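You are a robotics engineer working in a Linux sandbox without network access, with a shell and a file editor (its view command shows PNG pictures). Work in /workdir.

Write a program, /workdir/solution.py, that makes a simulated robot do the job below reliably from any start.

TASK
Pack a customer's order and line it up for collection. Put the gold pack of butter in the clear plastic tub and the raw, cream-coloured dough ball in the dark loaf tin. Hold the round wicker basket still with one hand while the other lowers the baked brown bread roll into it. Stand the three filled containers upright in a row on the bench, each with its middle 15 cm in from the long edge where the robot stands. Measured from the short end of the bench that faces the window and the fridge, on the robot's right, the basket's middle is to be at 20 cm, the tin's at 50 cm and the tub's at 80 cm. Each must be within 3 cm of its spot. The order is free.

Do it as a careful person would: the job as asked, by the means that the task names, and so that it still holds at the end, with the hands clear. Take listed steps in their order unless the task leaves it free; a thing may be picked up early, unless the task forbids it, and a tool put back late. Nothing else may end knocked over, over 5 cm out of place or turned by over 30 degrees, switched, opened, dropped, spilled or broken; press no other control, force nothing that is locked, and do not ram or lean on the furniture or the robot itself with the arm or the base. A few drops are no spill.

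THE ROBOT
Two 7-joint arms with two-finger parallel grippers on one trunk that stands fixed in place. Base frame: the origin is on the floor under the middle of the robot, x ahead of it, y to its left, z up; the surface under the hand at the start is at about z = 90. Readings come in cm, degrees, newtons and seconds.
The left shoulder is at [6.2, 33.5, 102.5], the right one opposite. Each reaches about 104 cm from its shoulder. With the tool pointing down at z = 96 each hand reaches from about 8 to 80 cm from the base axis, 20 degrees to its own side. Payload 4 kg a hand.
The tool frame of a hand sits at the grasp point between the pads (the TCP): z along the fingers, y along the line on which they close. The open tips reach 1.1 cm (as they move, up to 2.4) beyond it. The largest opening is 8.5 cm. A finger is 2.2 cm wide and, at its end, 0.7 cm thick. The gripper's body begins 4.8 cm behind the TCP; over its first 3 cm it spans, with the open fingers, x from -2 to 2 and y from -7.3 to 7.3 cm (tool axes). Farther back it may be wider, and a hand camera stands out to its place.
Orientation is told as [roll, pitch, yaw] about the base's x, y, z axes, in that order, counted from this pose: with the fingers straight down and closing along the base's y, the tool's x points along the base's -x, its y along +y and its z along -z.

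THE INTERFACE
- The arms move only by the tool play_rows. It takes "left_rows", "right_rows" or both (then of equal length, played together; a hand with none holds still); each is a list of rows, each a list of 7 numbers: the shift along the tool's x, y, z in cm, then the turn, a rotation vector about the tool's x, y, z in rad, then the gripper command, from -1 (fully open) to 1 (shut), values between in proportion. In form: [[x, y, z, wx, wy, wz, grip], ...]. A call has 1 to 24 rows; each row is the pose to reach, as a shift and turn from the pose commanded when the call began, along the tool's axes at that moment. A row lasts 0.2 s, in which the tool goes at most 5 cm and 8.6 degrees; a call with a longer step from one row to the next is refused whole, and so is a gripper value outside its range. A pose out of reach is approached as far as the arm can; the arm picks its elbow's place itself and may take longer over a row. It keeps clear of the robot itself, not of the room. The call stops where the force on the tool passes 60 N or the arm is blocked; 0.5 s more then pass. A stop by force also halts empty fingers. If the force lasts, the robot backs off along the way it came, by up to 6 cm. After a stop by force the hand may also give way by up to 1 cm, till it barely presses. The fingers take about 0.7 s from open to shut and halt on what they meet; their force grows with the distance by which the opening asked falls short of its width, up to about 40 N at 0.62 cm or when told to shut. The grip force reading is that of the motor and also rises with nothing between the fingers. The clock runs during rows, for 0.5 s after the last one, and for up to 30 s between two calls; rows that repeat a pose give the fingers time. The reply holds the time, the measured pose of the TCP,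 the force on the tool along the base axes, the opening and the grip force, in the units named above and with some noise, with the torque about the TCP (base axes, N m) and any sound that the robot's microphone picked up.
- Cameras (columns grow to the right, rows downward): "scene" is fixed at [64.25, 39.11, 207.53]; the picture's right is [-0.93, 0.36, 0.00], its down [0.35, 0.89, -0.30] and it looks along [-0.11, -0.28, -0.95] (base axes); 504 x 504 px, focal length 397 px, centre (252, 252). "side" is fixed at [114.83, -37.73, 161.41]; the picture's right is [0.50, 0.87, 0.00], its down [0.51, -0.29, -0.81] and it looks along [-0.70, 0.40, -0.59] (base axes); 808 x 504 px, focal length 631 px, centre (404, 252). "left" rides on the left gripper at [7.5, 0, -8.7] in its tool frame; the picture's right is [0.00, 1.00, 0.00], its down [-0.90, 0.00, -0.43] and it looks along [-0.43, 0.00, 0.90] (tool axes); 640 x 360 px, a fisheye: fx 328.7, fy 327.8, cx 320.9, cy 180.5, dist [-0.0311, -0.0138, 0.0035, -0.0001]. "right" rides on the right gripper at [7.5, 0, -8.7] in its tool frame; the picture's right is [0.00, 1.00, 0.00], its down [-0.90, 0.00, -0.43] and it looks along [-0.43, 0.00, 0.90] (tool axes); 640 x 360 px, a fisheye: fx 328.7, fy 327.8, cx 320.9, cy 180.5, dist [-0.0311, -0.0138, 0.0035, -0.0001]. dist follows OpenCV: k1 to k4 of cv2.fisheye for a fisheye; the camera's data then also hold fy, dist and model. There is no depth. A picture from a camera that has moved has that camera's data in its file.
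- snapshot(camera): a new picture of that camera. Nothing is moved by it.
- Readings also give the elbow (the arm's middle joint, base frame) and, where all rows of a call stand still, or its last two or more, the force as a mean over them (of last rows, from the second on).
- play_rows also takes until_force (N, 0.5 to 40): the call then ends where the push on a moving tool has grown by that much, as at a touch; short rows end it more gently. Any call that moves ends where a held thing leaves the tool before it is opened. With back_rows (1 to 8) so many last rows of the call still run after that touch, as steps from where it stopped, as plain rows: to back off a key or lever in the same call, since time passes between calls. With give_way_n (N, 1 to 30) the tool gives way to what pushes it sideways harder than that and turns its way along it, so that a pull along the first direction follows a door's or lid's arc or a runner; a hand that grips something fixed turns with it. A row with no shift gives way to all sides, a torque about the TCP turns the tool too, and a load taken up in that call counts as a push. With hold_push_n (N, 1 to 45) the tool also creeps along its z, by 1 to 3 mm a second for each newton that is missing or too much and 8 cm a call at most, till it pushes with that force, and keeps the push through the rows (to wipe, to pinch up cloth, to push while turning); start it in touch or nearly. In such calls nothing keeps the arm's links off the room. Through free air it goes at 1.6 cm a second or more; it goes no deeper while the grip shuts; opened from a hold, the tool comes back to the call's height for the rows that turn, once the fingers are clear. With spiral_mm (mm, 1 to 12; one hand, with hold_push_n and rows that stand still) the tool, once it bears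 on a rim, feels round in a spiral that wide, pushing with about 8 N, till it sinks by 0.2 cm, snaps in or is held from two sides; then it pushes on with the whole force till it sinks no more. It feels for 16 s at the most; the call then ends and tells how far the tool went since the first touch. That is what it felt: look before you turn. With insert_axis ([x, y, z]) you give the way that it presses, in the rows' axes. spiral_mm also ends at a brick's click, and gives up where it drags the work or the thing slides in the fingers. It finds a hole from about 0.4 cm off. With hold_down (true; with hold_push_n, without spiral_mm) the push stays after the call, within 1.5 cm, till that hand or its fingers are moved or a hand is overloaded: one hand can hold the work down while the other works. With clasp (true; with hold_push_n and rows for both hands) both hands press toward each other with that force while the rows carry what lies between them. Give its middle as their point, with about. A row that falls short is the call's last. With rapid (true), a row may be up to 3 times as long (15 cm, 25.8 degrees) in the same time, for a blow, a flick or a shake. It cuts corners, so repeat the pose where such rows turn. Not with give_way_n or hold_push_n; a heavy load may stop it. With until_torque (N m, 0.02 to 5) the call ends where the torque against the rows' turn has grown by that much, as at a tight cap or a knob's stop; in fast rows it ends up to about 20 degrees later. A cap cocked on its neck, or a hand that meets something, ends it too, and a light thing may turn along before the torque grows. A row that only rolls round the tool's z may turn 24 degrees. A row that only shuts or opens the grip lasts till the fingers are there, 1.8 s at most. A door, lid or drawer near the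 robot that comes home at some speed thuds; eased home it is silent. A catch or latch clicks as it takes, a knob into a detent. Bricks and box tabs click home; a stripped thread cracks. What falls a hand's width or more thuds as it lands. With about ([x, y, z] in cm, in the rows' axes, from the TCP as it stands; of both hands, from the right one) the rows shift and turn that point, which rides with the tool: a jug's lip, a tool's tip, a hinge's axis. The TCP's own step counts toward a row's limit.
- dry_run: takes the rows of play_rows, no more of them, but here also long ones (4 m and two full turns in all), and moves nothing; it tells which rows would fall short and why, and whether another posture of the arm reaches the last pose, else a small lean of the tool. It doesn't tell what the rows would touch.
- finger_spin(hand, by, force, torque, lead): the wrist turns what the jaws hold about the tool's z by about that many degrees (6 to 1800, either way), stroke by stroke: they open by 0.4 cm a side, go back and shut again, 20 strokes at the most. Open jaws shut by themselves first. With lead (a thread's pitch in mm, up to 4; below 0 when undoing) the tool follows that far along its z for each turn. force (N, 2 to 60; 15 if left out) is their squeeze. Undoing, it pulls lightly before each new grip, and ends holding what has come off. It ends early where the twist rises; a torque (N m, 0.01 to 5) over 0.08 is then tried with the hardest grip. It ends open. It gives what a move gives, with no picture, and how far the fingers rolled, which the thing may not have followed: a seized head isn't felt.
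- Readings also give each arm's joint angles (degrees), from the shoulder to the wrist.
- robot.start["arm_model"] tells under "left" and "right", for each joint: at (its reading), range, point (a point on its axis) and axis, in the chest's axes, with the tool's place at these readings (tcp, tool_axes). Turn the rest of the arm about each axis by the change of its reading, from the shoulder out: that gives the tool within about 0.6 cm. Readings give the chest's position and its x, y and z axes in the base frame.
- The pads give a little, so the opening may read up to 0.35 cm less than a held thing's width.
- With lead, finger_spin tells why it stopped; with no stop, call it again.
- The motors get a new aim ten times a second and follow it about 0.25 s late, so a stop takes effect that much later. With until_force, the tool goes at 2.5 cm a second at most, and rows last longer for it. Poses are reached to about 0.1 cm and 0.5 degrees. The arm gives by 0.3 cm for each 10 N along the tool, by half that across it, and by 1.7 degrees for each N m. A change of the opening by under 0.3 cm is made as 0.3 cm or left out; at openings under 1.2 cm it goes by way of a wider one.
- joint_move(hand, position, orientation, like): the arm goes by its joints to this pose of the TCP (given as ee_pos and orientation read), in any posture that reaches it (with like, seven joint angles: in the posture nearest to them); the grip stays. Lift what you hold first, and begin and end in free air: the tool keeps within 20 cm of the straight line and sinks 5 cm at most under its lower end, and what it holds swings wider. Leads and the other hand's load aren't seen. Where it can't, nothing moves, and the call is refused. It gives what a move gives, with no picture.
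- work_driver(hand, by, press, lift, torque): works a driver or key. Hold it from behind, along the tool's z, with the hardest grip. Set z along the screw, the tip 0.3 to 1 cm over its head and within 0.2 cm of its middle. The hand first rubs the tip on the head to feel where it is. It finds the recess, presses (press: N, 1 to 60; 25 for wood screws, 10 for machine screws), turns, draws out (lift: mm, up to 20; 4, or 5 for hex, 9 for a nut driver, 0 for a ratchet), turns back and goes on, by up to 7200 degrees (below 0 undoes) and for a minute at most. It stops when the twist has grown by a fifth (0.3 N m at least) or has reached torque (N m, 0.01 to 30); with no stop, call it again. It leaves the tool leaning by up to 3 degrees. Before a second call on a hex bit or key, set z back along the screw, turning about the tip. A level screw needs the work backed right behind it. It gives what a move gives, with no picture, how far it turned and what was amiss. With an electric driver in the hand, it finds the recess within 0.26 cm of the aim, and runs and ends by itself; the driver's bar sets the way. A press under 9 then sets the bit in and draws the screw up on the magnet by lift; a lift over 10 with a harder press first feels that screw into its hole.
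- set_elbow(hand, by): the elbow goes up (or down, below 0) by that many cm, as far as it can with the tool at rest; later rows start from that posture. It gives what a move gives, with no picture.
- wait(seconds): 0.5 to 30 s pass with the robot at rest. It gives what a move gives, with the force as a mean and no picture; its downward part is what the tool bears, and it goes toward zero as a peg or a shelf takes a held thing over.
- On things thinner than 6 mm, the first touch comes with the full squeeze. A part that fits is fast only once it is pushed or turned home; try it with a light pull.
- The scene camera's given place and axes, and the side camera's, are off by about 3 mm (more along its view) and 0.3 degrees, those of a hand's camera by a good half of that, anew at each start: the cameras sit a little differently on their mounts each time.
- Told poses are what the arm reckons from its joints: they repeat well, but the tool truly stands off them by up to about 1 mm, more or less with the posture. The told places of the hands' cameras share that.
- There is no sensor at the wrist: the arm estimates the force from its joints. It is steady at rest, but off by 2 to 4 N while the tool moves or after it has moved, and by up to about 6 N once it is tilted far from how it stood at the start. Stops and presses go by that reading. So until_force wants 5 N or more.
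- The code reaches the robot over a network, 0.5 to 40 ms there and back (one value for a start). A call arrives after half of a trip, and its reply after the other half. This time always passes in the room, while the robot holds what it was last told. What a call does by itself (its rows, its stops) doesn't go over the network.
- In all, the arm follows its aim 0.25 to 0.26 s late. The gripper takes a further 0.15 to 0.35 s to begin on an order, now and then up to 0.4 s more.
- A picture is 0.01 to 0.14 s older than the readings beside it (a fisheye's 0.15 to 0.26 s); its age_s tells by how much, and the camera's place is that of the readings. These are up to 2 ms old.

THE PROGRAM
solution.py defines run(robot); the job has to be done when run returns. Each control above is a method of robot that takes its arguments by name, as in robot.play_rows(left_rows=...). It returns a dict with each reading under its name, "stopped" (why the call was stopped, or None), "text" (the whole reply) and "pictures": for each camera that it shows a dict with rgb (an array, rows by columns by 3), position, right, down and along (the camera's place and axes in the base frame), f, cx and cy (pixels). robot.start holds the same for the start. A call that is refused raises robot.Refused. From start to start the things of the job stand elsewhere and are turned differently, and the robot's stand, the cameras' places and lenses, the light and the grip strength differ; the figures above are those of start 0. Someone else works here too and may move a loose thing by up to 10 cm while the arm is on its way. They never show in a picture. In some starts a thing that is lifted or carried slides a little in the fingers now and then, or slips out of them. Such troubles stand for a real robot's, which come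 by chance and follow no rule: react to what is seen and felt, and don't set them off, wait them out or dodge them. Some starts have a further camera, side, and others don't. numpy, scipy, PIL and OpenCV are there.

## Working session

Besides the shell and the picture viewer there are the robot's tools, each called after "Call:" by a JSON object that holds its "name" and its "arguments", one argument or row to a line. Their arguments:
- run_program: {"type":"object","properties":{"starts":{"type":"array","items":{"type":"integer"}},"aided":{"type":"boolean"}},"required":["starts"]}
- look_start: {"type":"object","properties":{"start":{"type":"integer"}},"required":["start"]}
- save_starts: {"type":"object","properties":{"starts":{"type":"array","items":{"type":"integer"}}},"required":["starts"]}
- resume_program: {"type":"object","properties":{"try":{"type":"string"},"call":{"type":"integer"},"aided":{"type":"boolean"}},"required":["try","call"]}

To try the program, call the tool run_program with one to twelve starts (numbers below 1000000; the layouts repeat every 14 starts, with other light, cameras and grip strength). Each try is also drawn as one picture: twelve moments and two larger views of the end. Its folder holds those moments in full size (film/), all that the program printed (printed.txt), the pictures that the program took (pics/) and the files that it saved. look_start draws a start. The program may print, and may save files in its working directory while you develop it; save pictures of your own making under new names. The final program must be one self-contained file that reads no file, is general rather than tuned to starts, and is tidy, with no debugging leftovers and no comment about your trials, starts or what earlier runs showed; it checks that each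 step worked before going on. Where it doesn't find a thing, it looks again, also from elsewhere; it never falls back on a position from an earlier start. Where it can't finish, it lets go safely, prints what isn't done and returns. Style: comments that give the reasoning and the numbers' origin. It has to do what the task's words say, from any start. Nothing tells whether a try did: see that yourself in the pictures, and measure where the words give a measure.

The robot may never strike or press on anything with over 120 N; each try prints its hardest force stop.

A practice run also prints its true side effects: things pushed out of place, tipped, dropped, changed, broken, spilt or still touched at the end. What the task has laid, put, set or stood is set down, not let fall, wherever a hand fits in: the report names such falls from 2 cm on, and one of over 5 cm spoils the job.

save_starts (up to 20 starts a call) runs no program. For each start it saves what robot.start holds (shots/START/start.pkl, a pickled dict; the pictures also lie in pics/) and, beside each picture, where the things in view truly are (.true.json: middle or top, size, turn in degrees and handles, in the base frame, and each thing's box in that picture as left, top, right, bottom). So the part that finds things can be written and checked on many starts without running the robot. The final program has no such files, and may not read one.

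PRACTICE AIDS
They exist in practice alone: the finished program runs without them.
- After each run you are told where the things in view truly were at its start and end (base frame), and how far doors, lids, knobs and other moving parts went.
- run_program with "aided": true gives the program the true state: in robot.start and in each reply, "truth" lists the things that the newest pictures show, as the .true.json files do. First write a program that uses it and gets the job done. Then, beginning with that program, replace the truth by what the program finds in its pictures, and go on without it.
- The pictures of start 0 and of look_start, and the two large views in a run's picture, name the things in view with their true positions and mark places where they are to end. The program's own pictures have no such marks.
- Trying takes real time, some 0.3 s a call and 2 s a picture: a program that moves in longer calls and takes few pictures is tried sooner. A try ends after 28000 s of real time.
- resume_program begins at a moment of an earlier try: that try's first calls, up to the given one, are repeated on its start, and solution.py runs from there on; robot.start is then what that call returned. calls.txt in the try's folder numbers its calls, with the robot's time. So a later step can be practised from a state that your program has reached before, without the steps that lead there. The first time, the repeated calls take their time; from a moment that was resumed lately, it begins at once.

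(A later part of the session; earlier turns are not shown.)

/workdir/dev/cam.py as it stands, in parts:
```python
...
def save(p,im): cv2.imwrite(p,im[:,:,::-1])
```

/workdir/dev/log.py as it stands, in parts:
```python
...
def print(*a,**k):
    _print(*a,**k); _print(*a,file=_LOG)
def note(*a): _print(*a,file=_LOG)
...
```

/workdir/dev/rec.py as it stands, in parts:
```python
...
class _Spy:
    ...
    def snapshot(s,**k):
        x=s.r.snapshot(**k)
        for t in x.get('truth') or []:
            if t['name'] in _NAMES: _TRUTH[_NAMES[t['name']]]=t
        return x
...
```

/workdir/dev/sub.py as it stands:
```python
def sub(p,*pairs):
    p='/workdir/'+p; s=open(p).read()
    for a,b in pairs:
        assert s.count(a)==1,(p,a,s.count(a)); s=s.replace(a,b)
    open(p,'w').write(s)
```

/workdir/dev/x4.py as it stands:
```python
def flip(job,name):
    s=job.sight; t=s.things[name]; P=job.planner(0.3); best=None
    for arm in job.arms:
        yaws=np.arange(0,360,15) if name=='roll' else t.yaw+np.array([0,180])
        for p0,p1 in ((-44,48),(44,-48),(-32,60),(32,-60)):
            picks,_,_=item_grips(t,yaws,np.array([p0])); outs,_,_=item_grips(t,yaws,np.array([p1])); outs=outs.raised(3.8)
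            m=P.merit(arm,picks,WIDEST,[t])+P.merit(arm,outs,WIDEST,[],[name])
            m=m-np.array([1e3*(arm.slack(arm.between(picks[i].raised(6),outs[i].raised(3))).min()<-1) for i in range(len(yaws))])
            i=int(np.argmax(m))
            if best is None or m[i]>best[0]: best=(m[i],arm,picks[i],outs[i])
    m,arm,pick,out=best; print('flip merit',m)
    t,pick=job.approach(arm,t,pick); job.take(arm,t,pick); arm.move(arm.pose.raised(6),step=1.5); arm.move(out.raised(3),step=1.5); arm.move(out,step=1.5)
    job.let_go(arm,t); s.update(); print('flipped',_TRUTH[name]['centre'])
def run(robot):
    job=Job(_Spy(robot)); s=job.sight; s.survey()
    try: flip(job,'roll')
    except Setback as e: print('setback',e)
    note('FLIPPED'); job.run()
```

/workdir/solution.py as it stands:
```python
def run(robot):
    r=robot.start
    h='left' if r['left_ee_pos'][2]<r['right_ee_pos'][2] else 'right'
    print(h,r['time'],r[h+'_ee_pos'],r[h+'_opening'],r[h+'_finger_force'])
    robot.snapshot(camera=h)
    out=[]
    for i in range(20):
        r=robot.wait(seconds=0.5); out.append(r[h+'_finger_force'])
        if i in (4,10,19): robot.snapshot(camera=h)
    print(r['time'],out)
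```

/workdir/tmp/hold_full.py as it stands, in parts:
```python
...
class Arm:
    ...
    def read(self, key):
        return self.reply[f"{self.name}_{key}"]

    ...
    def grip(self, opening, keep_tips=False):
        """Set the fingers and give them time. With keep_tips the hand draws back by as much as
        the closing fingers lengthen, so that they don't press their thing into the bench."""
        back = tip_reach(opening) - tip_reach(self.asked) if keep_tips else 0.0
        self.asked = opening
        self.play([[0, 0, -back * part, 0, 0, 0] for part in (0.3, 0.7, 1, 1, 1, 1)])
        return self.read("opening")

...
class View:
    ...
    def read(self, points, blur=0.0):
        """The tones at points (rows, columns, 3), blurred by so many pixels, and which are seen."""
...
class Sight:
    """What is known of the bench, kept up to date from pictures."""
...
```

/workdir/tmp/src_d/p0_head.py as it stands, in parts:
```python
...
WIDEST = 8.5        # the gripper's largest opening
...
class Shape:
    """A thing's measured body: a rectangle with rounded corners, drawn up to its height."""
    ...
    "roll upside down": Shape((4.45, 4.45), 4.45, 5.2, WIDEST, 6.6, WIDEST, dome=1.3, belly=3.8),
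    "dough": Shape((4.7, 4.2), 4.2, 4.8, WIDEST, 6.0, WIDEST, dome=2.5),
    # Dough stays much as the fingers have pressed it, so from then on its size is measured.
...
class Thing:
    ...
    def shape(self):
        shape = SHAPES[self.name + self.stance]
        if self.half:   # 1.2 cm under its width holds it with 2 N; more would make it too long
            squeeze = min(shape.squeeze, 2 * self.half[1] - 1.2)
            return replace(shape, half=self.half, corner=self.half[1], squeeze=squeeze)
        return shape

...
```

Call:
{"name": "resume_program", "arguments": {
  "try": "033_start143",
  "call": 140
}}

```text
start 143: the program ran to its end; ended at 232 s after 24 calls; force stops 0; side effects: none; picture: runs/039_start143/film.png
truly, at the start (base frame, cm): butter pack middle [42.2, 19.0, 92.0], turned 111.0 degrees; dough tub middle [64.5, 31.5, 95.0], turned -92.0 degrees; bench top top [96.0, 48.0, 90.0], turned 180.0 degrees; dough ball middle [78.2, -12.9, 92.1]; loaf tin middle [52.0, -2.9, 93.5], turned 180.0 degrees; proving basket middle [61.0, -20.4, 93.2], turned -4.0 degrees; bread roll middle [37.7, -34.2, 92.3]
truly, at the end (base frame, cm): butter pack middle [42.2, 19.0, 92.0], turned 111.0 degrees; dough tub middle [64.5, 31.5, 95.0], turned -92.0 degrees; bench top top [96.0, 48.0, 90.0], turned 180.0 degrees; dough ball middle [44.6, -5.6, 92.7]; loaf tin middle [45.2, -5.6, 93.5], turned -180.0 degrees; proving basket middle [45.3, -35.3, 93.2], turned -1.0 degrees; bread roll middle [45.4, -35.5, 92.9]; bowl scraper middle [50.0, 44.7, 90.2], turned 180.0 degrees; dough scraper middle [81.4, 8.1, 90.8], turned 161.0 degrees
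right 210.8 [45.18, -6.04, 102.03] 6.08 1.3
231.7 [1.6, 1.3, 1.5, 1.6, 1.5, 1.4, 1.2, 1.0, 1.3, 0.9, 0.8, 0.2, 0.2, 0.0, 0.1, 0.0, 0.0, 0.1, 0.1, 0.0]
```

```bash
cd /workdir; sed -n 1,60p src/p2_plan.py; sed -n 195,250p src/p2_plan.py; cat > dev/creep.py <<'EOF'
def run(robot):
    r=robot.start
    h='left' if r['left_ee_pos'][2]<r['right_ee_pos'][2] else 'right'
    import numpy as np
    def reach(o): return np.sqrt(5.7**2-(o/2-.6)**2)-3.27
    def play(rows,o): return robot.play_rows(**{h+'_rows':[[*map(float,x),0,0,0,1-2*o/8.5] for x in rows]})
    def show(r,t):
        s=robot.snapshot(camera=h)
        d=[x for x in s['truth'] if 'dough ball' in str(x.get('name'))] if isinstance(s['truth'],list) else s['truth']
        print(t,r['time'],r[h+'_ee_pos'][2],r[h+'_opening'],r[h+'_finger_force'],d)
    show(r,'start')
    G=SCHED[0]
    b=reach(G)-reach(8.5)
    r=play([[0,0,-b*p] for p in (.3,.7,1,1,1,1)],G); show(r,'grip')
    r=play([[0,0,-1.5*i] for i in range(1,8)],SCHED[1]); show(r,'lift')
    r=play([[0,0,0]]*14,SCHED[2]); show(r,'over')
    r=play([[0,0,0]]*8,SCHED[3]); show(r,'down')
    for i in range(5):
        r=robot.wait(seconds=2.5); show(r,'wait')
EOF
(echo "SCHED=[6,6,6,6]"; cat dev/creep.py) > solution.py
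```

```text
# ------------------------------------------------------------------------------------------------
# Planning: which hand takes a thing how, and along which way
# ------------------------------------------------------------------------------------------------

def rim_grips(thing):
    """Poses that pinch a container's wall, and a cost for each. The pads lie flat on the wall; the
    hand may swing sideways along it, which adds reach and makes room."""
    shape = thing.shape
    if thing.name == "basket":
        places = [(a, shape.half[0], 0, 0) for a in range(0, 360, 20)]
    else:
        places = [(a, shape.half[1], 0, 0) for a in (90, 270)]
        if thing.name == "tub":
            places += [(a, shape.half[0], 0, 0) for a in (0, 180)]
        else:   # off its middle the tin hangs askew, but dough in it may leave no other place
            places += [(a, shape.half[1], s, 2.5) for a in (90, 270) for s in (-7.5, 7.5)]
    options = [(*place, swing, flip) for place in places
               for swing in (0, -15, 15, -30, 30, -40, 40) for flip in (1, -1)]
    angle, out, along, cost, swing, flip = np.array(options, float).T
    normal, tangent = heading(thing.yaw + angle), heading(thing.yaw + angle + 90)
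    at = (thing.base + normal * (out - shape.wall / 2)[:, None] + tangent * along[:, None]
          + UP * (shape.height - 0.5))
    sin, cos = np.sin(np.radians(shape.pinch)), np.cos(np.radians(shape.pinch))
    across = normal * cos - UP * sin
    fingers = np.einsum("nij,nj->ni", turn(across, swing), -UP * cos - normal * sin)
    across = across * flip[:, None]
    return Pose(at, np.stack([np.cross(across, fingers), across, fingers], -1)), cost + (swing / 35) ** 2


def item_grips(thing, yaws, pitches):
    """Poses that take a content from above, closing across the given yaws."""
    yaw, pitch = (grid.ravel() for grid in np.meshgrid(yaws, pitches))
    if thing.name in SOFT:
        # The open fingers' lower corners go 0.8 cm under its belly, lest it is squeezed out downward.
        lean = np.radians(np.abs(pitch))
        height = thing.shape.belly - 0.8 + tip_reach(WIDEST) * np.cos(lean) + 1.1 * np.sin(lean)
    else:
        # By its upper half only: the finger links then stay high, where the tub is wide.
        height = np.full(len(yaw), thing.shape.height - 0.1)
    return Pose(thing.base + height[:, None] * UP, pitched(yaw, pitch)), yaw, pitch


def closed_on(thing, pose):
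    """Where the hand is once it has closed at this pose (see Arm.grip)."""
    shape = thing.shape
    return pose.backed(tip_reach(shape.squeeze) - tip_reach(shape.gape)) if thing.name in SOFT else pose


@dataclass(frozen=True)
class Step:
    """One thing carried by one hand."""
    arm: Arm
    thing: Thing
    pick: Pose
    goal: Thing
    place: Pose
    merit: float
    into: Thing = None      # the container that it goes into
    helper: Arm = None      # the hand that holds this container still,
    hold: Pose = None       # and where
                    pick, place = grips[able[n]], places[n]
                    turned = arm.yaw_and_lean(place)[0] - arm.yaw_and_lean(pick)[0]
                    # Not the long way round the last joint's gap.
                    if merits[n] > -np.inf and abs(turned - by) < 90:
                        steps.append(Step(arm, thing, pick, goal, place, merits[n]))
        return self.best(steps)

    def transfers(self, arm, goal, yaws, into=None, other=None):
        """Steps that take a content to a goal, with the hand at one of these yaws there."""
        thing = self.things[goal.name]
        # The tub has no room for a hand that leans much.
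        pitches = np.arange(-16, 17, 8) if into and into.name == "tub" else np.arange(-48, 49, 8)
        across = (0, 180) if thing.name == "butter" else np.arange(0, 360, 15)
        picks, pick_yaw, pick_pitch = item_grips(thing, thing.yaw + np.array(across), pitches)
        places, place_yaw, place_pitch = item_grips(goal, yaws, pitches)
        first = self.merit(arm, picks, thing.shape.gape, [thing], other=other)
        if thing.name == "dough":       # across its narrow side, which just fits between the fingers
            first -= (wrap(pick_yaw - thing.yaw, 180) / 20) ** 2
        if thing.name == "dough" or thing.stance == UPSIDE_DOWN:
            # These pale outlines show best from straight above: at a pitch of -25 degrees.
            first -= np.abs(pick_pitch + 25) / 30
        places = closed_on(thing, places)
        last = self.merit(arm, places, thing.shape.release, [into] if into else [], [thing.name], other)
        # Butter has to come down as level as it lay. A soft lump settles by itself, but the dough
        # is nearly as long as the tin is wide, and may catch on its wall if it is tipped.
        tipped = np.abs(pick_pitch[:, None] - place_pitch)
        twists = arm.posture(picks)[3][:, None] - arm.posture(places)[3]
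        merits = (first[:, None] + last - (pick_pitch[:, None] / 35) ** 2 - np.abs(twists) / 120
                  - ((tipped / 6) ** 2 if thing.name == "dough" else tipped / 12))
        merits[tipped > (16 if thing.name in SOFT else 0)] = -np.inf
        steps = []
        for i, k in zip(*np.unravel_index(np.argsort(-merits, axis=None)[:12], merits.shape)):
            if merits[i, k] > -np.inf:
                laid = replace(goal.handled, yaw=thing.yaw + place_yaw[k] - pick_yaw[i])
                steps.append(Step(arm, thing, picks[i], laid, places[k], merits[i, k], into))
        return steps

    def lay(self, spot):
        """Lay a content on the bench at a spot."""
        yaws = self.things[spot.name].yaw + np.arange(0, 360, 30)
        steps = [step for arm in self.arms for step in self.transfers(arm, spot, yaws)]
        return self.best([step for step in steps if self.free(step.goal, 1.0 + self.margin)])

    def fill(self, name):
        """Put a container's content into it."""
        into = self.things[name]
        goal = replace(self.things[CONTENT[name]], x=into.x, y=into.y, foot=BENCH_Z + FLOOR)
        if name != "basket":
            # The open hand fits into the tin and the tub only with its width along their length.
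            yaws = into.yaw + np.array([90, 270])
            return self.best([step for arm in self.arms
                              for step in self.transfers(arm, goal, yaws, into)])
        steps = []
        grips, cost = rim_grips(into)
        for helper, arm in (self.arms, self.arms[::-1]):
            holds = self.merit(helper, grips, into.shape.gape, [into]) - cost / 2
```

Call:
{"name": "resume_program", "arguments": {
  "try": "033_start143",
  "call": 137,
  "aided": true
}}

```text
start 143: the program ran to its end; ended at 228 s after 19 calls; force stops 0; side effects: none; picture: runs/040_start143/film.png
truly, at the start (base frame, cm): butter pack middle [42.2, 19.0, 92.0], turned 111.0 degrees; dough tub middle [64.5, 31.5, 95.0], turned -92.0 degrees; bench top top [96.0, 48.0, 90.0], turned 180.0 degrees; dough ball middle [78.2, -12.9, 92.1]; loaf tin middle [52.0, -2.9, 93.5], turned 180.0 degrees; proving basket middle [61.0, -20.4, 93.2], turned -4.0 degrees; bread roll middle [37.7, -34.2, 92.3]
truly, at the end (base frame, cm): butter pack middle [42.2, 19.0, 92.0], turned 111.0 degrees; dough tub middle [64.5, 31.5, 95.0], turned -92.0 degrees; bench top top [96.0, 48.0, 90.0], turned 180.0 degrees; dough ball middle [76.2, -11.4, 92.2]; loaf tin middle [45.2, -5.6, 93.5], turned -180.0 degrees; proving basket middle [45.3, -35.3, 93.2], turned -1.0 degrees; bread roll middle [45.4, -35.5, 92.9]; dough scraper middle [81.4, 8.1, 90.8], turned 161.0 degrees; tapered rolling pin middle [100.2, -22.8, 92.2], turned 179.0 degrees; bowl scraper middle [50.0, 44.7, 90.2], turned 180.0 degrees
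start 203.0 92.01 8.5 0.1 [{'name': 'dough ball', 'centre': [78.2, -12.9, 92.1], 'corners': [[78.2, -17.3, 91.6], [82.9, -13.8, 91.6], [78.8, -8.9, 90.9], [73.6, -12.3, 91.5]], 'top_z': 94.8}]
grip 204.8 92.73 6.24 5.0 [{'name': 'dough ball', 'centre': [78.2, -13.0, 92.2], 'corners': [[80.8, -17.0, 90.9], [82.9, -12.7, 91.8], [76.0, -9.0, 90.9], [73.6, -13.6, 91.5]], 'top_z': 95.1}]
lift 206.8 102.27 6.12 1.7 [{'name': 'dough ball', 'centre': [74.3, -11.2, 101.5], 'corners': [[76.9, -15.2, 100.1], [79.0, -10.9, 101.0], [71.5, -7.5, 100.5], [69.7, -11.8, 100.6]], 'top_z': 104.4}]
over 210.2 102.29 6.08 1.0 [{'name': 'dough ball', 'centre': [74.3, -11.2, 101.2], 'corners': [[76.9, -15.2, 100.0], [79.0, -10.9, 100.9], [71.5, -7.5, 99.9], [69.8, -11.9, 100.2]], 'top_z': 104.2}]
down 212.4 102.29 6.08 1.2 [{'name': 'dough ball', 'centre': [74.2, -11.1, 101.0], 'corners': [[76.9, -15.2, 100.1], [79.0, -10.8, 100.9], [71.5, -7.5, 99.4], [69.8, -11.9, 99.8]], 'top_z': 104.0}]
wait 215.4 102.29 6.08 0.9 [{'name': 'dough ball', 'centre': [74.2, -11.1, 100.7], 'corners': [[77.0, -15.2, 100.2], [78.9, -10.8, 101.0], [71.4, -7.7, 100.0], [69.9, -12.0, 99.1]], 'top_z': 103.8}]
wait 218.5 102.29 6.08 1.0 [{'name': 'dough ball', 'centre': [74.2, -11.1, 100.3], 'corners': [[77.0, -15.2, 100.4], [79.0, -10.9, 100.0], [71.7, -7.7, 98.9], [70.2, -12.5, 99.4]], 'top_z': 103.6}]
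wait 221.6 102.29 6.04 0.8 [{'name': 'dough ball', 'centre': [74.3, -11.2, 100.0], 'corners': [[77.0, -15.2, 100.6], [79.1, -10.9, 100.2], [72.8, -7.5, 98.9], [70.5, -12.7, 98.5]], 'top_z': 103.6}]
wait 224.7 102.26 6.01 0.1 [{'name': 'dough ball', 'centre': [76.2, -11.4, 92.3], 'corners': [[79.0, -15.2, 90.8], [80.8, -10.7, 91.7], [73.8, -7.6, 90.9], [71.7, -12.5, 91.4]], 'top_z': 95.1}]
wait 227.8 102.26 6.01 0.0 [{'name': 'dough ball', 'centre': [76.2, -11.4, 92.2], 'corners': [[79.0, -15.2, 90.8], [80.8, -10.7, 91.7], [73.8, -7.6, 90.9], [71.7, -12.5, 91.4]], 'top_z': 95.1}]
```

```bash
cd /workdir; python3 - <<'EOF'
s=open('dev/creep.py').read()
s=s.replace("print(t,r['time'],r[h+'_ee_pos'][2],r[h+'_opening'],r[h+'_finger_force'],d)","d=d[0]; print(t,r['time'],r[h+'_opening'],r[h+'_finger_force'],'sag %.1f'%(r[h+'_ee_pos'][2]-d['centre'][2]),'top %.1f'%(d['top_z']-d['centre'][2]))")
open('dev/creep.py','w').write(s)
EOF
(echo "SCHED=[5,5,5,5]"; cat dev/creep.py) > solution.py
```

```text
(no output)
```

Call:
{"name": "resume_program", "arguments": {
  "try": "033_start143",
  "call": 137,
  "aided": true
}}

```text
start 143: the program ran to its end; ended at 228 s after 19 calls; force stops 0; side effects: dough is still touched; picture: runs/041_start143/film.png
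truly, at the start (base frame, cm): butter pack middle [42.2, 19.0, 92.0], turned 111.0 degrees; dough tub middle [64.5, 31.5, 95.0], turned -92.0 degrees; bench top top [96.0, 48.0, 90.0], turned 180.0 degrees; dough ball middle [78.2, -12.9, 92.1]; loaf tin middle [52.0, -2.9, 93.5], turned 180.0 degrees; proving basket middle [61.0, -20.4, 93.2], turned -4.0 degrees; bread roll middle [37.7, -34.2, 92.3]
truly, at the end (base frame, cm): butter pack middle [42.2, 19.0, 92.0], turned 111.0 degrees; dough tub middle [64.5, 31.5, 95.0], turned -92.0 degrees; bench top top [96.0, 48.0, 90.0], turned 180.0 degrees; dough ball middle [74.3, -11.2, 100.9]; loaf tin middle [45.2, -5.6, 93.5], turned -180.0 degrees; proving basket middle [45.3, -35.3, 93.2], turned -1.0 degrees; bread roll middle [45.4, -35.5, 92.9]; dough scraper middle [81.4, 8.1, 90.8], turned 161.0 degrees; tapered rolling pin middle [100.2, -22.8, 92.2], turned 179.0 degrees; bowl scraper middle [50.0, 44.7, 90.2], turned 180.0 degrees
start 203.0 8.5 0.1 sag -0.1 top 2.7
grip 205.3 5.26 7.8 sag 0.7 top 3.0
lift 207.3 5.11 2.8 sag 0.9 top 3.1
over 210.7 5.03 2.6 sag 1.1 top 3.2
down 212.9 5.03 2.1 sag 1.2 top 3.2
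wait 215.9 5.03 2.2 sag 1.3 top 3.2
wait 219.0 5.03 1.6 sag 1.3 top 3.2
wait 222.1 5.03 2.0 sag 1.4 top 3.2
wait 225.2 5.03 2.2 sag 1.4 top 3.2
wait 228.3 5.03 1.3 sag 1.5 top 3.3
```

```bash
cd /workdir; (echo "SCHED=[6,5.6,5.2,4.8]"; cat dev/creep.py) > solution.py
```

```text
(no output)
```

Call:
{"name": "resume_program", "arguments": {
  "try": "033_start143",
  "call": 137,
  "aided": true
}}

```text
start 143: the program ran to its end; ended at 229 s after 19 calls; force stops 0; side effects: dough is still touched; picture: runs/042_start143/film.png
truly, at the start (base frame, cm): butter pack middle [42.2, 19.0, 92.0], turned 111.0 degrees; dough tub middle [64.5, 31.5, 95.0], turned -92.0 degrees; bench top top [96.0, 48.0, 90.0], turned 180.0 degrees; dough ball middle [78.2, -12.9, 92.1]; loaf tin middle [52.0, -2.9, 93.5], turned 180.0 degrees; proving basket middle [61.0, -20.4, 93.2], turned -4.0 degrees; bread roll middle [37.7, -34.2, 92.3]
truly, at the end (base frame, cm): butter pack middle [42.2, 19.0, 92.0], turned 111.0 degrees; dough tub middle [64.5, 31.5, 95.0], turned -92.0 degrees; bench top top [96.0, 48.0, 90.0], turned 180.0 degrees; dough ball middle [74.4, -11.2, 100.3]; loaf tin middle [45.2, -5.6, 93.5], turned -180.0 degrees; proving basket middle [45.3, -35.3, 93.2], turned -1.0 degrees; bread roll middle [45.4, -35.5, 92.9]; dough scraper middle [81.4, 8.1, 90.8], turned 161.0 degrees; tapered rolling pin middle [100.2, -22.8, 92.2], turned 179.0 degrees; bowl scraper middle [50.0, 44.7, 90.2], turned 180.0 degrees
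start 203.0 8.5 0.1 sag -0.1 top 2.7
grip 204.8 6.28 5.1 sag 0.5 top 2.9
lift 206.8 5.73 2.5 sag 1.0 top 3.0
over 210.6 5.3 1.7 sag 1.3 top 3.1
down 213.1 4.95 2.5 sag 1.4 top 3.2
wait 216.2 4.91 2.6 sag 1.6 top 3.3
wait 219.3 4.91 2.1 sag 1.7 top 3.3
wait 222.4 4.91 1.9 sag 1.8 top 3.4
wait 225.4 4.91 1.7 sag 1.9 top 3.4
wait 228.5 4.88 1.8 sag 2.0 top 3.4
```

```bash
cd /workdir; (echo "SCHED=[4,4,4,4]"; cat dev/creep.py) > solution.py
```

```text
(no output)
```

Call:
{"name": "resume_program", "arguments": {
  "try": "033_start143",
  "call": 137,
  "aided": true
}}

```text
start 143: the program ran to its end; ended at 228 s after 19 calls; force stops 0; side effects: dough is still touched; picture: runs/043_start143/film.png
truly, at the start (base frame, cm): butter pack middle [42.2, 19.0, 92.0], turned 111.0 degrees; dough tub middle [64.5, 31.5, 95.0], turned -92.0 degrees; bench top top [96.0, 48.0, 90.0], turned 180.0 degrees; dough ball middle [78.2, -12.9, 92.1]; loaf tin middle [52.0, -2.9, 93.5], turned 180.0 degrees; proving basket middle [61.0, -20.4, 93.2], turned -4.0 degrees; bread roll middle [37.7, -34.2, 92.3]
truly, at the end (base frame, cm): butter pack middle [42.2, 19.0, 92.0], turned 111.0 degrees; dough tub middle [64.5, 31.5, 95.0], turned -92.0 degrees; bench top top [96.0, 48.0, 90.0], turned 180.0 degrees; dough ball middle [74.4, -11.2, 101.4]; loaf tin middle [45.2, -5.6, 93.5], turned -180.0 degrees; proving basket middle [45.3, -35.3, 93.2], turned -1.0 degrees; bread roll middle [45.4, -35.5, 92.9]; dough scraper middle [81.4, 8.1, 90.8], turned 161.0 degrees; tapered rolling pin middle [100.2, -22.8, 92.2], turned 179.0 degrees; bowl scraper middle [50.0, 44.7, 90.2], turned 180.0 degrees
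start 203.0 8.5 0.1 sag -0.1 top 2.7
grip 204.8 4.56 12.5 sag 0.7 top 3.2
lift 206.8 4.25 4.9 sag 1.0 top 3.4
over 210.2 4.17 3.8 sag 1.1 top 3.5
down 212.3 4.13 3.2 sag 1.1 top 3.5
wait 215.4 4.13 3.3 sag 1.2 top 3.5
wait 218.5 4.13 2.8 sag 1.2 top 3.5
wait 221.6 4.13 3.1 sag 1.2 top 3.5
wait 224.7 4.13 3.4 sag 1.2 top 3.5
wait 227.7 4.13 2.5 sag 1.2 top 3.5
```

```bash
cd /workdir; python3 - <<'EOF'
from PIL import Image
import glob
rows=[]
for r in ('040','041','042','043'):
    a=sorted(glob.glob(f'runs/{r}_start143/pics/*right.png'))
    rows.append([a[1],a[2],a[4]])
S=Image.new('RGB',(3*400,4*300))
for j,row in enumerate(rows):
    for i,p in enumerate(row): S.paste(Image.open(p).convert('RGB').crop((120,60,520,360)),(i*400,j*300))
S.save('tmp/a.png')
EOF
```

```text
(no output)
```

View /workdir/tmp/a.png

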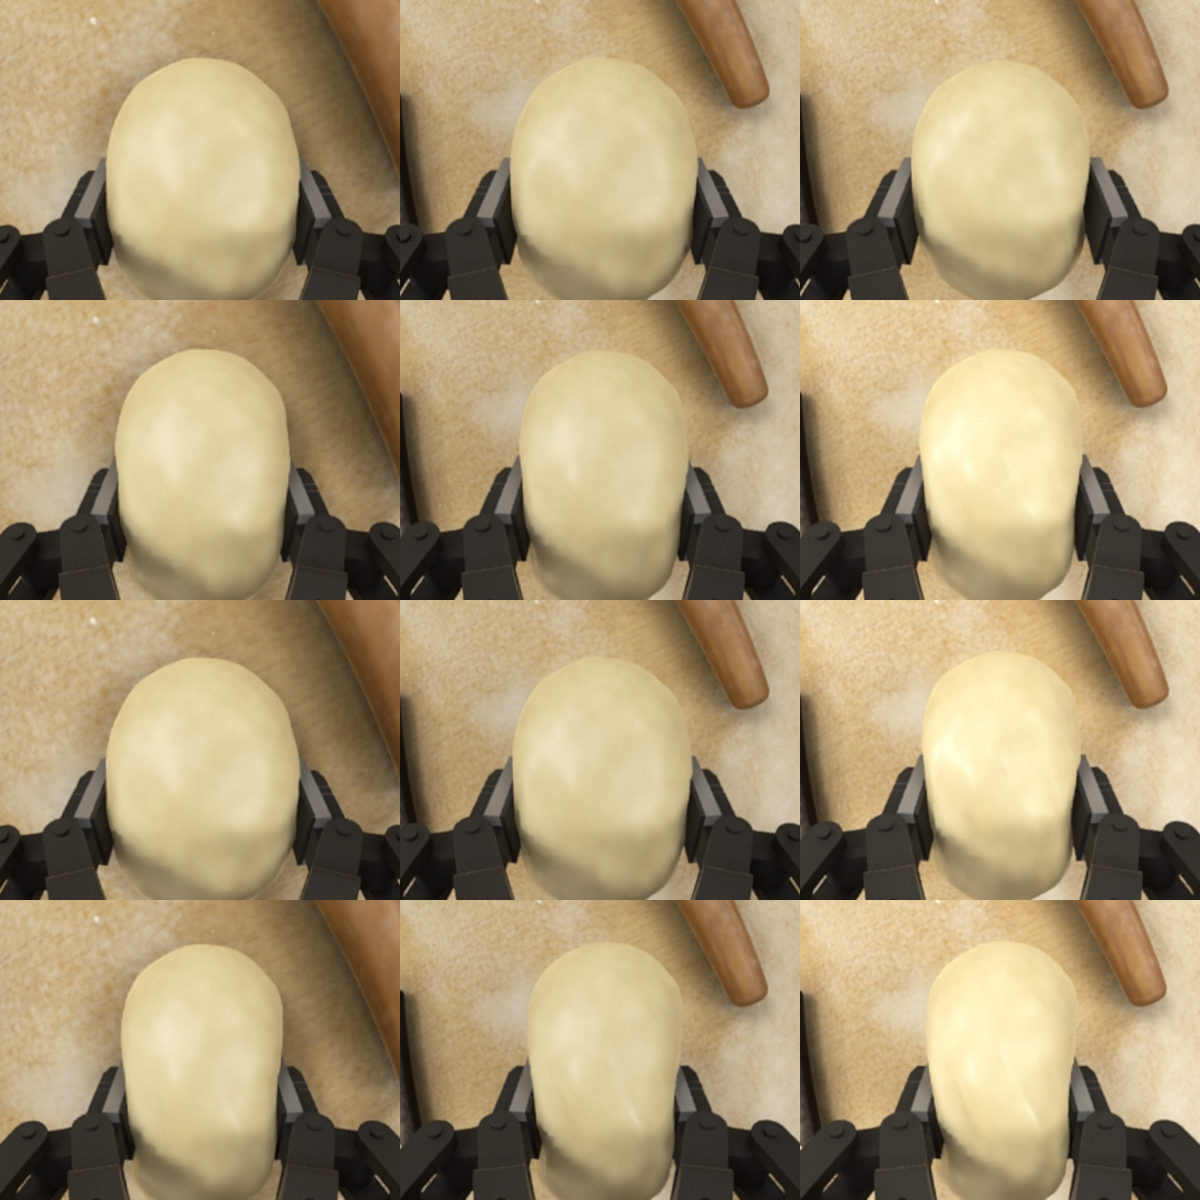

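```bash
cd /workdir; python3 - <<'EOF'
s=open('dev/creep.py').read()
s=s.replace("""    G=SCHED[0]
    b=reach(G)-reach(8.5)
    r=play([[0,0,-b*p] for p in (.3,.7,1,1,1,1)],G); show(r,'grip')
""","""    P=8.5
    for G in SCHED[0]:
        b=reach(G)-reach(P); P=G
        r=play([[0,0,-b*p] for p in (.3,.7,1,1,1,1)],G); show(r,'grip')
""")
open('dev/creep.py','w').write(s)
EOF
(echo "SCHED=[(6.0,5.2),5.2,5.2,5.2]"; cat dev/creep.py) > solution.py; grep -n "squeeze\|\.held\|SQUEEZED" src/*.py
```

```text
src/p0_head.py:42:    squeeze: float      # the one that is asked for to hold it,
src/p0_head.py:53:        return self.wall or self.squeeze
src/p0_head.py:68:    # These squeezes stay under the 7 N that dent soft food. Dough yields, so it needs more.
src/p0_head.py:73:    "dough, squeezed": Shape((5.1, 3.5), 3.5, 5.0, WIDEST, 5.5, WIDEST, dome=2.5),
src/p0_head.py:75:SQUEEZED, UPSIDE_DOWN = ", squeezed", " upside down"
src/p0_head.py:134:    half: tuple = None          # of squeezed dough: its half length and half width as they are seen
src/p0_head.py:140:            squeeze = min(shape.squeeze, 2 * self.half[1] - 1.2)
src/p0_head.py:141:            return replace(shape, half=self.half, corner=self.half[1], squeeze=squeeze)
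src/p0_head.py:147:        return replace(self, stance=SQUEEZED) if self.name == "dough" else self
src/p2_plan.py:34:        # The open fingers' lower corners go 0.8 cm under its belly, lest it is squeezed out downward.
src/p2_plan.py:46:    return pose.backed(tip_reach(shape.squeeze) - tip_reach(shape.gape)) if thing.name in SOFT else pose
src/p2_plan.py:144:        other = step.helper and step.helper.balls(step.hold, step.into.shape.held)
src/p2_plan.py:147:            hand = wary.hand_room(poses, thing.shape.held, (), skip, other)
src/p2_plan.py:257:                    other = helper.balls(grips[n], into.shape.held)
src/p3b_match.py:164:    """Shift and turn a thing, and stretch squeezed dough, until it fits the pictures."""
src/p3b_match.py:171:        if thing.stance == SQUEEZED:    # it never gets shorter or wider than it was
src/p4_job.py:66:        opening = arm.grip(shape.squeeze, keep_tips=soft)
```

Call:
{"name": "resume_program", "arguments": {
  "try": "033_start143",
  "call": 137,
  "aided": true
}}

```text
start 143: the program ran to its end; ended at 230 s after 21 calls; force stops 0; side effects: dough is still touched; picture: runs/044_start143/film.png
truly, at the start (base frame, cm): butter pack middle [42.2, 19.0, 92.0], turned 111.0 degrees; dough tub middle [64.5, 31.5, 95.0], turned -92.0 degrees; bench top top [96.0, 48.0, 90.0], turned 180.0 degrees; dough ball middle [78.2, -12.9, 92.1]; loaf tin middle [52.0, -2.9, 93.5], turned 180.0 degrees; proving basket middle [61.0, -20.4, 93.2], turned -4.0 degrees; bread roll middle [37.7, -34.2, 92.3]
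truly, at the end (base frame, cm): butter pack middle [42.2, 19.0, 92.0], turned 111.0 degrees; dough tub middle [64.5, 31.5, 95.0], turned -92.0 degrees; bench top top [96.0, 48.0, 90.0], turned 180.0 degrees; dough ball middle [74.3, -11.1, 101.1]; loaf tin middle [45.2, -5.6, 93.5], turned -180.0 degrees; proving basket middle [45.3, -35.3, 93.2], turned -1.0 degrees; bread roll middle [45.4, -35.5, 92.9]; dough scraper middle [81.4, 8.1, 90.8], turned 161.0 degrees; tapered rolling pin middle [100.2, -22.8, 92.2], turned 179.0 degrees; bowl scraper middle [50.0, 44.7, 90.2], turned 180.0 degrees
start 203.0 8.5 0.1 sag -0.1 top 2.7
grip 204.8 6.24 4.6 sag 0.4 top 2.9
grip 207.0 5.42 4.7 sag 0.5 top 3.0
lift 209.1 5.3 2.9 sag 0.8 top 3.1
over 212.5 5.3 2.2 sag 0.9 top 3.1
down 214.7 5.26 2.5 sag 1.0 top 3.1
wait 217.7 5.26 2.1 sag 1.1 top 3.2
wait 220.8 5.26 1.9 sag 1.2 top 3.2
wait 223.9 5.26 1.9 sag 1.2 top 3.2
wait 227.0 5.26 1.6 sag 1.3 top 3.2
wait 230.0 5.26 1.8 sag 1.3 top 3.2
```

Call:
{"name": "resume_program", "arguments": {
  "try": "033_start141",
  "call": 142,
  "aided": true
}}

```text
start 141: the program ran to its end; ended at 242 s after 21 calls; force stops 0; side effects: dough is still touched; picture: runs/045_start141/film.png
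truly, at the start (base frame, cm): butter pack middle [42.6, 50.6, 92.0], turned 84.0 degrees; dough tub middle [62.5, 22.4, 95.0], turned 106.0 degrees; bench top top [91.0, 43.0, 90.0], turned -180.0 degrees; dough ball middle [73.2, -17.9, 92.1]; loaf tin middle [46.9, -9.8, 93.5], turned -180.0 degrees; proving basket middle [55.3, -33.4, 93.2], turned 91.0 degrees; bread roll middle [36.6, -34.2, 92.3]; bowl scraper middle [45.0, 39.7, 90.2], turned -180.0 degrees
truly, at the end (base frame, cm): butter pack middle [42.6, 50.6, 92.0], turned 84.0 degrees; dough tub middle [62.5, 22.4, 95.0], turned 106.0 degrees; bench top top [91.0, 43.0, 90.0], turned -180.0 degrees; dough ball middle [70.0, -15.2, 101.2]; loaf tin middle [40.0, -10.7, 93.5], turned -180.0 degrees; proving basket middle [39.9, -40.3, 93.2], turned 93.0 degrees; bread roll middle [39.7, -40.6, 92.9]; dough scraper middle [76.3, 3.1, 90.8], turned 161.0 degrees; tapered rolling pin middle [95.2, -27.8, 92.2], turned 179.0 degrees; bowl scraper middle [45.0, 39.7, 90.2], turned -180.0 degrees
start 214.8 8.53 0.1 sag -0.1 top 2.7
grip 216.6 6.2 5.0 sag 0.6 top 3.0
grip 218.6 5.36 5.8 sag 0.7 top 3.1
lift 220.6 5.28 2.9 sag 0.8 top 3.1
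over 224.0 5.24 2.4 sag 1.0 top 3.2
down 226.2 5.24 2.5 sag 1.1 top 3.2
wait 229.2 5.24 2.1 sag 1.2 top 3.3
wait 232.3 5.24 2.0 sag 1.2 top 3.2
wait 235.4 5.24 1.8 sag 1.2 top 3.2
wait 238.5 5.24 2.4 sag 1.3 top 3.3
wait 241.6 5.24 2.3 sag 1.3 top 3.3
```

Call:
{"name": "resume_program", "arguments": {
  "try": "034_start162",
  "call": 159,
  "aided": true
}}

```text
start 162: the program ran to its end; ended at 266 s after 21 calls; force stops 0; side effects: dough is still touched; picture: runs/046_start162/film.png
truly, at the start (base frame, cm): butter pack middle [64.1, 34.6, 92.0], turned 179.0 degrees; dough tub middle [62.0, 22.0, 95.0], turned 180.0 degrees; dough ball middle [73.2, -12.9, 92.1]; loaf tin middle [44.7, 0.8, 93.5], turned 180.0 degrees; proving basket middle [55.2, -18.0, 93.2], turned -165.0 degrees; bread roll middle [37.0, -24.6, 92.3]; bowl scraper middle [45.0, 44.7, 90.2], turned 180.0 degrees
truly, at the end (base frame, cm): butter pack middle [64.1, 34.6, 92.0], turned 179.0 degrees; dough tub middle [62.0, 22.0, 95.0], turned 180.0 degrees; dough ball middle [70.1, -10.3, 101.1]; loaf tin middle [40.0, -5.6, 93.5], turned -180.0 degrees; proving basket middle [39.2, -35.7, 93.2], turned -166.0 degrees; bread roll middle [39.1, -36.0, 92.9]; dough scraper middle [76.4, 8.1, 90.8], turned 161.0 degrees; tapered rolling pin middle [95.2, -22.8, 92.2], turned 179.0 degrees; bowl scraper middle [45.0, 44.7, 90.2], turned 180.0 degrees
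start 238.6 8.52 0.1 sag -0.2 top 2.7
grip 240.8 6.12 5.0 sag 0.6 top 2.9
grip 243.4 5.32 5.7 sag 0.6 top 3.1
lift 245.3 5.24 2.7 sag 0.9 top 3.2
over 248.7 5.2 2.1 sag 1.0 top 3.2
down 250.8 5.2 1.8 sag 1.1 top 3.3
wait 253.8 5.2 2.3 sag 1.2 top 3.3
wait 256.9 5.2 2.0 sag 1.2 top 3.3
wait 259.9 5.2 1.8 sag 1.3 top 3.3
wait 263.0 5.2 1.8 sag 1.3 top 3.3
wait 266.0 5.2 1.7 sag 1.3 top 3.3
```

```bash
cd /workdir; sed -n 150,215p src/p3b_match.py; grep -n "stance\|handled" src/p3*.py; cat dev/x2.py; cat dev/log.py | head -70; cat tmp/meas.py
```

```text
    for view in views:
        points, normals, sure, _, _ = crossings(view, thing)
        moves = np.c_[normals[:, :2], np.radians(np.cross(points - thing.base, normals)[:, 2]),
                      np.abs(normals @ thing.axes)[:, :2]]
        at = np.clip((nudges @ moves.T - ACROSS[0]) / SPACING, 0, len(ACROSS) - 1.001)
        line, index = np.arange(len(moves)), at.astype(int)
        sure = sure[line, index] + (at - index) * np.diff(sure)[line, index]
        sums += (sure * precision(view, points, normals)).mean(1)
    sums /= sum(worth(view, thing) for view in views) + 1e-9
    # Along a side whose ends aren't seen nothing tells its place, and it stays where it is.
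    return nudges[np.argmax(sums - 0.015 * np.linalg.norm(nudges[:, [0, 1, 3, 4]], axis=1))]


def fit(views, thing):
    """Shift and turn a thing, and stretch squeezed dough, until it fits the pictures."""
    twist = {"roll": 0, "basket": 0, "dough": 24}.get(thing.name, 5)
    for scale in (1.0, 0.4, 0.15):
        shifts = scale * np.linspace(-1.4, 1.4, 15)
        turns = scale * np.unique(np.linspace(-twist, twist, 7))
        dx, dy, dyaw, _, _ = nudge(views, thing, shifts, shifts, turns, 0, 0)
        thing = replace(thing, x=thing.x + dx, y=thing.y + dy, yaw=thing.yaw + dyaw)
        if thing.stance == SQUEEZED:    # it never gets shorter or wider than it was
            half = thing.shape.half + nudge(views, thing, 0, 0, 0, shifts, shifts)[3:]
            thing = replace(thing, half=tuple(np.clip(half, (4.5, 2.4), (6.2, 4.2)).round(2)))
    return thing


def sureness(views, thing):
    """How well pictures bear a thing out, from 0 to 1: an edge along its outline, with its colour
    inside. Other things often match a part of the outline, so only the worse half counts."""
    depth = 1.2 if thing.name in CONTENT else 3.0
    low, high = np.transpose(look_of(thing).tones)
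    scores, weights = [0.0], [0.4]      # a doubt that one distant glimpse doesn't outweigh
    for view in views:
        _, _, sure, tones, seen = crossings(view, thing)
        on, inside = seen[:, ACROSS == 0].ravel(), seen & (-depth < ACROSS) & (ACROSS < -0.3 * depth)
        if on.sum() < 16 or not inside.any():
            continue
        # Stretches of a tenth of the outline are judged; each may be off as the calibration is.
        leeway = 0.25 + 0.005 * np.linalg.norm(thing.base - view.eye)
        stretches = ndimage.uniform_filter1d(sure[on][:, np.abs(ACROSS) < leeway], 8, 0, mode="wrap")
        colour = np.median(tones[:, inside], axis=1)
        if np.all((low < colour) & (colour < high)):
            scores.append(np.sort(stretches.max(1))[:on.sum() // 2].mean())
        else:
            scores.append(0.0)
        weights.append(clarity(view, thing.base) * on.mean())
    # Glare can hide a thing from one camera, so the pictures that do show it count for more.
    return np.sqrt(np.average(np.maximum(scores, 0) ** 2, weights=weights))


def snugness(views, thing):
    """How closely a thing's outline lies on the edges in the pictures; it only serves to compare."""
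    lines = [(view, *crossings(view, thing)) for view in views]
    return sum(sure[:, ACROSS == 0].ravel() @ precision(view, points, normals)
               for view, points, normals, sure, _, _ in lines)


def truest(views, thing):
    """A thing fitted to pictures. The sides of the dough and the tub differ by only 1 to 1.4 cm, and
    a pack that stands up is hard to read from afar, so these are also tried at other turns."""
    if thing.name == "dough":
        matches = [fit(views, replace(thing, yaw=thing.yaw + by)) for by in (0, -60, 60)]
        return max(matches, key=lambda match: snugness(views, match))
    match = fit(views, thing)
    if thing.name == "tub" or thing.stance:
src/p3b_match.py:42:    return UNDERSIDE if thing.stance == UPSIDE_DOWN else LOOKS[thing.name]
src/p3b_match.py:133:    # The blur grows with the distance, as the error of a camera's calibration does.
src/p3b_match.py:171:        if thing.stance == SQUEEZED:    # it never gets shorter or wider than it was
src/p3b_match.py:215:    if thing.name == "tub" or thing.stance:
src/p3b_match.py:318:    def distances(self, contrast):
src/p3b_match.py:321:        taken[-1, -1] = True        # a far corner, so that a bare bench has distances too
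src/p3b_match.py:322:        gaps = self.CELL * (ndimage.distance_transform_edt(~taken) - 0.5)
src/p3c_sight.py:50:        known = self.things[name].stance if name in self.things else ""
src/p3c_sight.py:51:        stances = [key[len(name):] for key in SHAPES if key.startswith(name)]
src/p3c_sight.py:52:        for stance in sorted(stances, key=lambda stance: stance != known):
src/p3c_sight.py:53:            found = guesses(views, Thing(name, 0, 0, stance=stance), low, high)
src/p3c_sight.py:57:                sure = sureness(telling, match) - (0.05 if stance else 0)
_deliver=Job.deliver; _DROPS={}; _R=[None]
def _d(s,step,high,via,over):
    n=step.thing.name; rng=_R[0]
    if _DROPS.get(n,0)>0:
        _DROPS[n]-=1; arm=step.arm; u=rng.uniform(-0.4,0.9)
        if u<0: arm.move(arm.pose.raised((high.at[2]-arm.pose.at[2])*(1+u)),step=1.5)
        else:
            arm.move(high,step=1.5); path=arm.between(high,over,True,via,2.5); arm.follow(path[:max(1,int(u*len(path)))])
        a=arm.asked; print('forced drop of',n,'at %.1f'%u)
        arm.asked=min(WIDEST,arm.read('opening')+(2.3 if n in SOFT else 1.5)); k=rng.choice([-1,1])
        arm.play([[0,k*0.9*i,0,k*0.1*i*(n not in CONTENT),0,0] for i in (0,1,2,3,2,1,0,0)]); arm.grip(a)
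        raise Setback('forced')
    return _deliver(s,step,high,via,over)
Job.deliver=_d
def run(robot):
    _R[0]=rng=np.random.default_rng(int(robot.start['pictures']['scene']['rgb'].sum()))
    _DROPS.update(dough=int(rng.choice([1,1,2])),roll=int(rng.choice([1,1,2])),butter=int(rng.random()<.5),**{n:int(rng.random()<.3) for n in CONTENT})
    Job(_Spy(robot)).run()
_LOG=open('log.txt','w',buffering=1)
_print=print
def print(*a,**k):
    _print(*a,**k); _print(*a,file=_LOG)
def note(*a): _print(*a,file=_LOG)
def _desc(st):
    f=lambda a,p:'(%.0f %.0f y%.0f l%.0f)'%(p.at[0],p.at[1],a.yaw_and_lean(p)[0],np.degrees(np.linalg.norm(a.yaw_and_lean(p)[1])))
    return '%s %s%s %s>%s m%.1f'%(st.arm.name[0],st.thing.name,'>'+st.into.name if st.into else '',f(st.arm,st.pick),f(st.arm,st.place),st.merit)+(' hold'+f(st.helper,st.hold) if st.helper else '')
_carry=Job.carry
def _c(s,step):
    note('STEP',_desc(step)); _carry(s,step)
Job.carry=_c
_play=Arm.play
def _p(s,steps,**o):
    r=_play(s,steps,**o)
    note('  .',s.reply['time'],s.name[0],len(steps),s.read('ee_pos'),'F',s.read('wrist_force'),'o',s.read('opening'),s.read('finger_force'),'J',[round(j) for j in s.read('joint angles')],o or '',r or '',[(k,v) for k,v in s.reply.items() if 'sound' in k or 'heard' in k] or '')
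    return r
Arm.play=_p
import numpy as np
# start: dough start xy, tub, tin, basket, butter, dough, roll (end)
D={93:((78.2,-17.9),(45.1,19.2),(45.2,-10.8),(44.2,-40.6),(45.0,19.2,92.4),(45.3,-10.8,92.6),(44.4,-40.9,92.9)),
94:((73.2,-12.9),(39.7,24.0),(40.0,-6.1),(39.4,-35.9),(39.7,24.1,92.4),(40.2,-6.0,92.7),(39.5,-36.0,92.9)),
95:((73.2,-12.9),(39.8,24.4),(39.7,-5.9),(39.4,-36.0),(39.8,24.4,92.4),(39.8,-5.7,92.7),(39.8,-36.1,92.9)),
96:((73.2,-7.9),(39.6,28.7),(40.0,-0.9),(40.1,-31.6),(39.5,28.9,92.4),(39.8,-0.8,92.7),(40.5,-31.4,92.9)),
97:((78.2,-12.9),(45.0,24.1),(44.7,-6.1),(44.4,-35.7),(45.1,24.0,92.4),(44.5,-6.2,92.7),(44.0,-36.0,92.9)),
98:((73.2,-7.9),(40.0,29.5),(40.1,-0.4),(40.3,-30.8),(40.1,29.3,92.4),(40.3,-0.3,92.7),(40.5,-30.8,92.9)),
99:((73.2,-17.9),(39.8,19.3),(39.8,-10.8),(39.2,-40.6),(39.9,19.3,92.4),(39.6,-10.6,92.7),(39.2,-40.8,92.9)),
100:((83.2,-12.9),(50.2,23.8),(50.0,-6.3),(50.1,-36.2),(50.3,23.8,92.4),(50.0,-6.3,92.7),(50.2,-36.6,92.9)),
101:((78.2,-12.9),(45.0,24.0),(44.9,-5.6),(45.4,-36.0),(45.0,24.1,92.4),(45.1,-5.6,92.7),(45.8,-35.7,92.9)),
102:((78.2,-12.9),(45.0,24.3),(45.0,-5.9),(44.7,-35.9),(45.1,24.3,92.4),(44.6,-6.0,92.7),(45.1,-35.5,92.9)),
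103:((83.2,-17.9),(50.0,19.7),(50.2,-10.6),(50.0,-40.4),(50.0,19.6,92.4),(50.2,-10.5,92.7),(49.9,-40.9,92.9)),
104:((78.2,-12.9),(44.6,24.0),(45.1,-6.0),(45.2,-35.9),(44.7,24.0,92.4),(45.0,-5.9,92.7),(44.9,-35.8,92.9))}
for s,(d,tub,tin,bas,bu,do,ro) in D.items():
    g=lambda dy:np.array([d[0]-33.2,d[1]+dy])
    n=lambda a,b:np.hypot(*(np.array(a[:2])-b[:2]))
    print(s,"spot err tub %.1f tin %.1f basket %.1f"%(n(tub,g(36.9)),n(tin,g(6.9)),n(bas,g(-23.1))),
      "| content off-centre %.1f %.1f %.1f"%(n(bu,np.array(tub)),n(do,np.array(tin)),n(ro,np.array(bas))))
```

```bash
cd /workdir; python3 - <<'EOF'
exec(open('dev/sub.py').read())
sub('src/p0_head.py',
('''    # These squeezes stay under the 7 N that dent soft food. Dough yields, so it needs more.
''','''    # These squeezes stay under the 7 N that dent soft food. Dough yields until it is held with only
    # 2 N; in a looser grip it would creep out of the fingers.
'''),
('"dough": Shape((4.7, 4.2), 4.2, 4.8, WIDEST, 6.0, WIDEST, dome=2.5)','"dough": Shape((4.7, 4.2), 4.2, 4.8, WIDEST, 5.2, WIDEST, dome=2.5)'),
('Shape((5.1, 3.5), 3.5, 5.0, WIDEST, 5.5, WIDEST, dome=2.5)','Shape((5.2, 3.3), 3.3, 5.2, WIDEST, 4.9, WIDEST, dome=2.5)'))
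sub('src/p4_job.py',
('''        opening = arm.grip(shape.squeeze, keep_tips=soft)
''','''        if thing.name == "dough":       # in two goes, so that it yields before the force passes 6 N
            arm.grip(shape.squeeze + 0.8, keep_tips=True)
        opening = arm.grip(shape.squeeze, keep_tips=soft)
'''))
EOF
cat dev/rec.py | head -40; cat dev/res.py; cat > dev/x3.py <<'EOF'
_upd=Sight.update
def _u(s,*a,**k):
    r=_upd(s,*a,**k); note('DOUGH',s.things.get('dough')); return r
Sight.update=_u
EOF
cat dev/x3.py dev/x2.py | sed 's/_DROPS.update(.*/_DROPS.update(dough=int(rng.choice([1,1,2])))/' > dev/x4.py; tail -4 dev/x4.py; sh dev/mk.sh dev dev/x4.py
```

```text
import pickle, time as _t
_N=[0]; _TRUTH={}
_NAMES={'butter pack':'butter','dough tub':'tub','dough ball':'dough','loaf tin':'tin','proving basket':'basket','bread roll':'roll'}
class _Spy:
    def __init__(s,r): s.__dict__['r']=r
    def __getattr__(s,k): return getattr(s.r,k)
    def snapshot(s,**k):
        x=s.r.snapshot(**k)
        for t in x.get('truth') or []:
            if t['name'] in _NAMES: _TRUTH[_NAMES[t['name']]]=t
        return x
def run(robot): Job(_Spy(robot)).run()
_views=Sight.views
def _v(s,cameras,load=None):
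    V=_views(s,cameras,load)
    for v,c in zip(V,cameras):
        _N[0]+=1; v.tag='%03d%s'%(_N[0],c[:2]); p=dict(v.camera); p['png']=cv2.imencode('.jpg',p.pop('rgb'),[1,97])[1]
        pickle.dump(dict(truth=list(_TRUTH.values()),pic=p,cam=c,load=load,things={k:(t.x,t.y,t.yaw,t.foot,t.stance) for k,t in s.things.items()},
            arms={a.name:(a.pose.at,a.pose.axes,a.read('opening'),a.read('elbow')) for a in s.arms}),open('d%03d.pkl'%_N[0],'wb'))
    note('  look',[v.tag for v in V]); return V
Sight.views=_v
_track=Sight.track
def _tr(s,views,name,everywhere):
    p=s.things.get(name); t0=_t.process_time(); _track(s,views,name,everywhere); t=s.things.get(name)
    if t is None: note('    %s NONE'%name); return
    moved=p is not None and t.apart(p)>1.2
    note('    %s%s %s %.1f %.1f y%.0f d%.1f sure %.2f %s%s %.1fs'%(name,t.stance,'ok' if name in s.sighted else 'UNSEEN',t.x,t.y,t.yaw,t.apart(p) if p else 0,sureness(best_views(views,t),t),[v.tag for v in s.evidence[name]],(' MOVED' if moved else '')+(' err %.1f %.1f z%.1f'%(t.x-_TRUTH[name]['centre'][0],t.y-_TRUTH[name]['centre'][1],_TRUTH[name]['centre'][2]) if name in _TRUTH else ''),_t.process_time()-t0))
Sight.track=_tr
_re=Arm.raise_elbow
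def _e(s):
    a=s.read('elbow'); p=s.pose.at; _re(s); note('  elbow',a,s.read('elbow'),'model',s.balls(s.pose,1)[0][-8].round(1),'tool moved',(s.pose.at-p).round(2),s.reply['text'][:150].replace('\n',' '))
Arm.raise_elbow=_e
_run=Job.run
def _r(s):
    _run(s); b=s.sight.bench; note('BENCH',b.corner,b.yaw,s.sight.fixed); note('END',{k:(round(t.x,1),round(t.y,1)) for k,t in s.sight.things.items()},'cpu %.0f'%_t.process_time())
Job.run=_r

_AM={'left': {'point': [[6.0, 33.0, -12.84], [6.24, 33.48, 0.0], [8.26, 33.17, 20.95], [9.64, 31.76, 41.9], [26.31, 19.82, 45.68], [34.96, 14.01, 47.59], [34.94, 13.97, 30.85]]}, 'right': {'point': [[6.0, -33.0, -12.84], [6.28, -33.46, 0.0], [7.46, -33.5, 21.01], [7.99, -32.44, 42.03], [25.21, -21.27, 45.69], [34.13, -15.85, 47.55], [34.11, -15.84, 30.81]]}}
class _Res(_Spy):
    def __init__(s,r):
        s.__dict__['r']=r; st=dict(r.start)
        if 'arm_model' not in st:
            st=dict(r.wait(seconds=0.5)); st['arm_model']=_AM; st['pictures']={'scene':1}
            try: r.snapshot(camera='side'); st['pictures']['side']=1
            except r.Refused: pass
        s.__dict__['start']=st
def run(robot): Job(_Res(robot)).run()
def run(robot):
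    _R[0]=rng=np.random.default_rng(int(robot.start['pictures']['scene']['rgb'].sum()))
    _DROPS.update(dough=int(rng.choice([1,1,2])))
    Job(_Spy(robot)).run()
1654 solution.py
```

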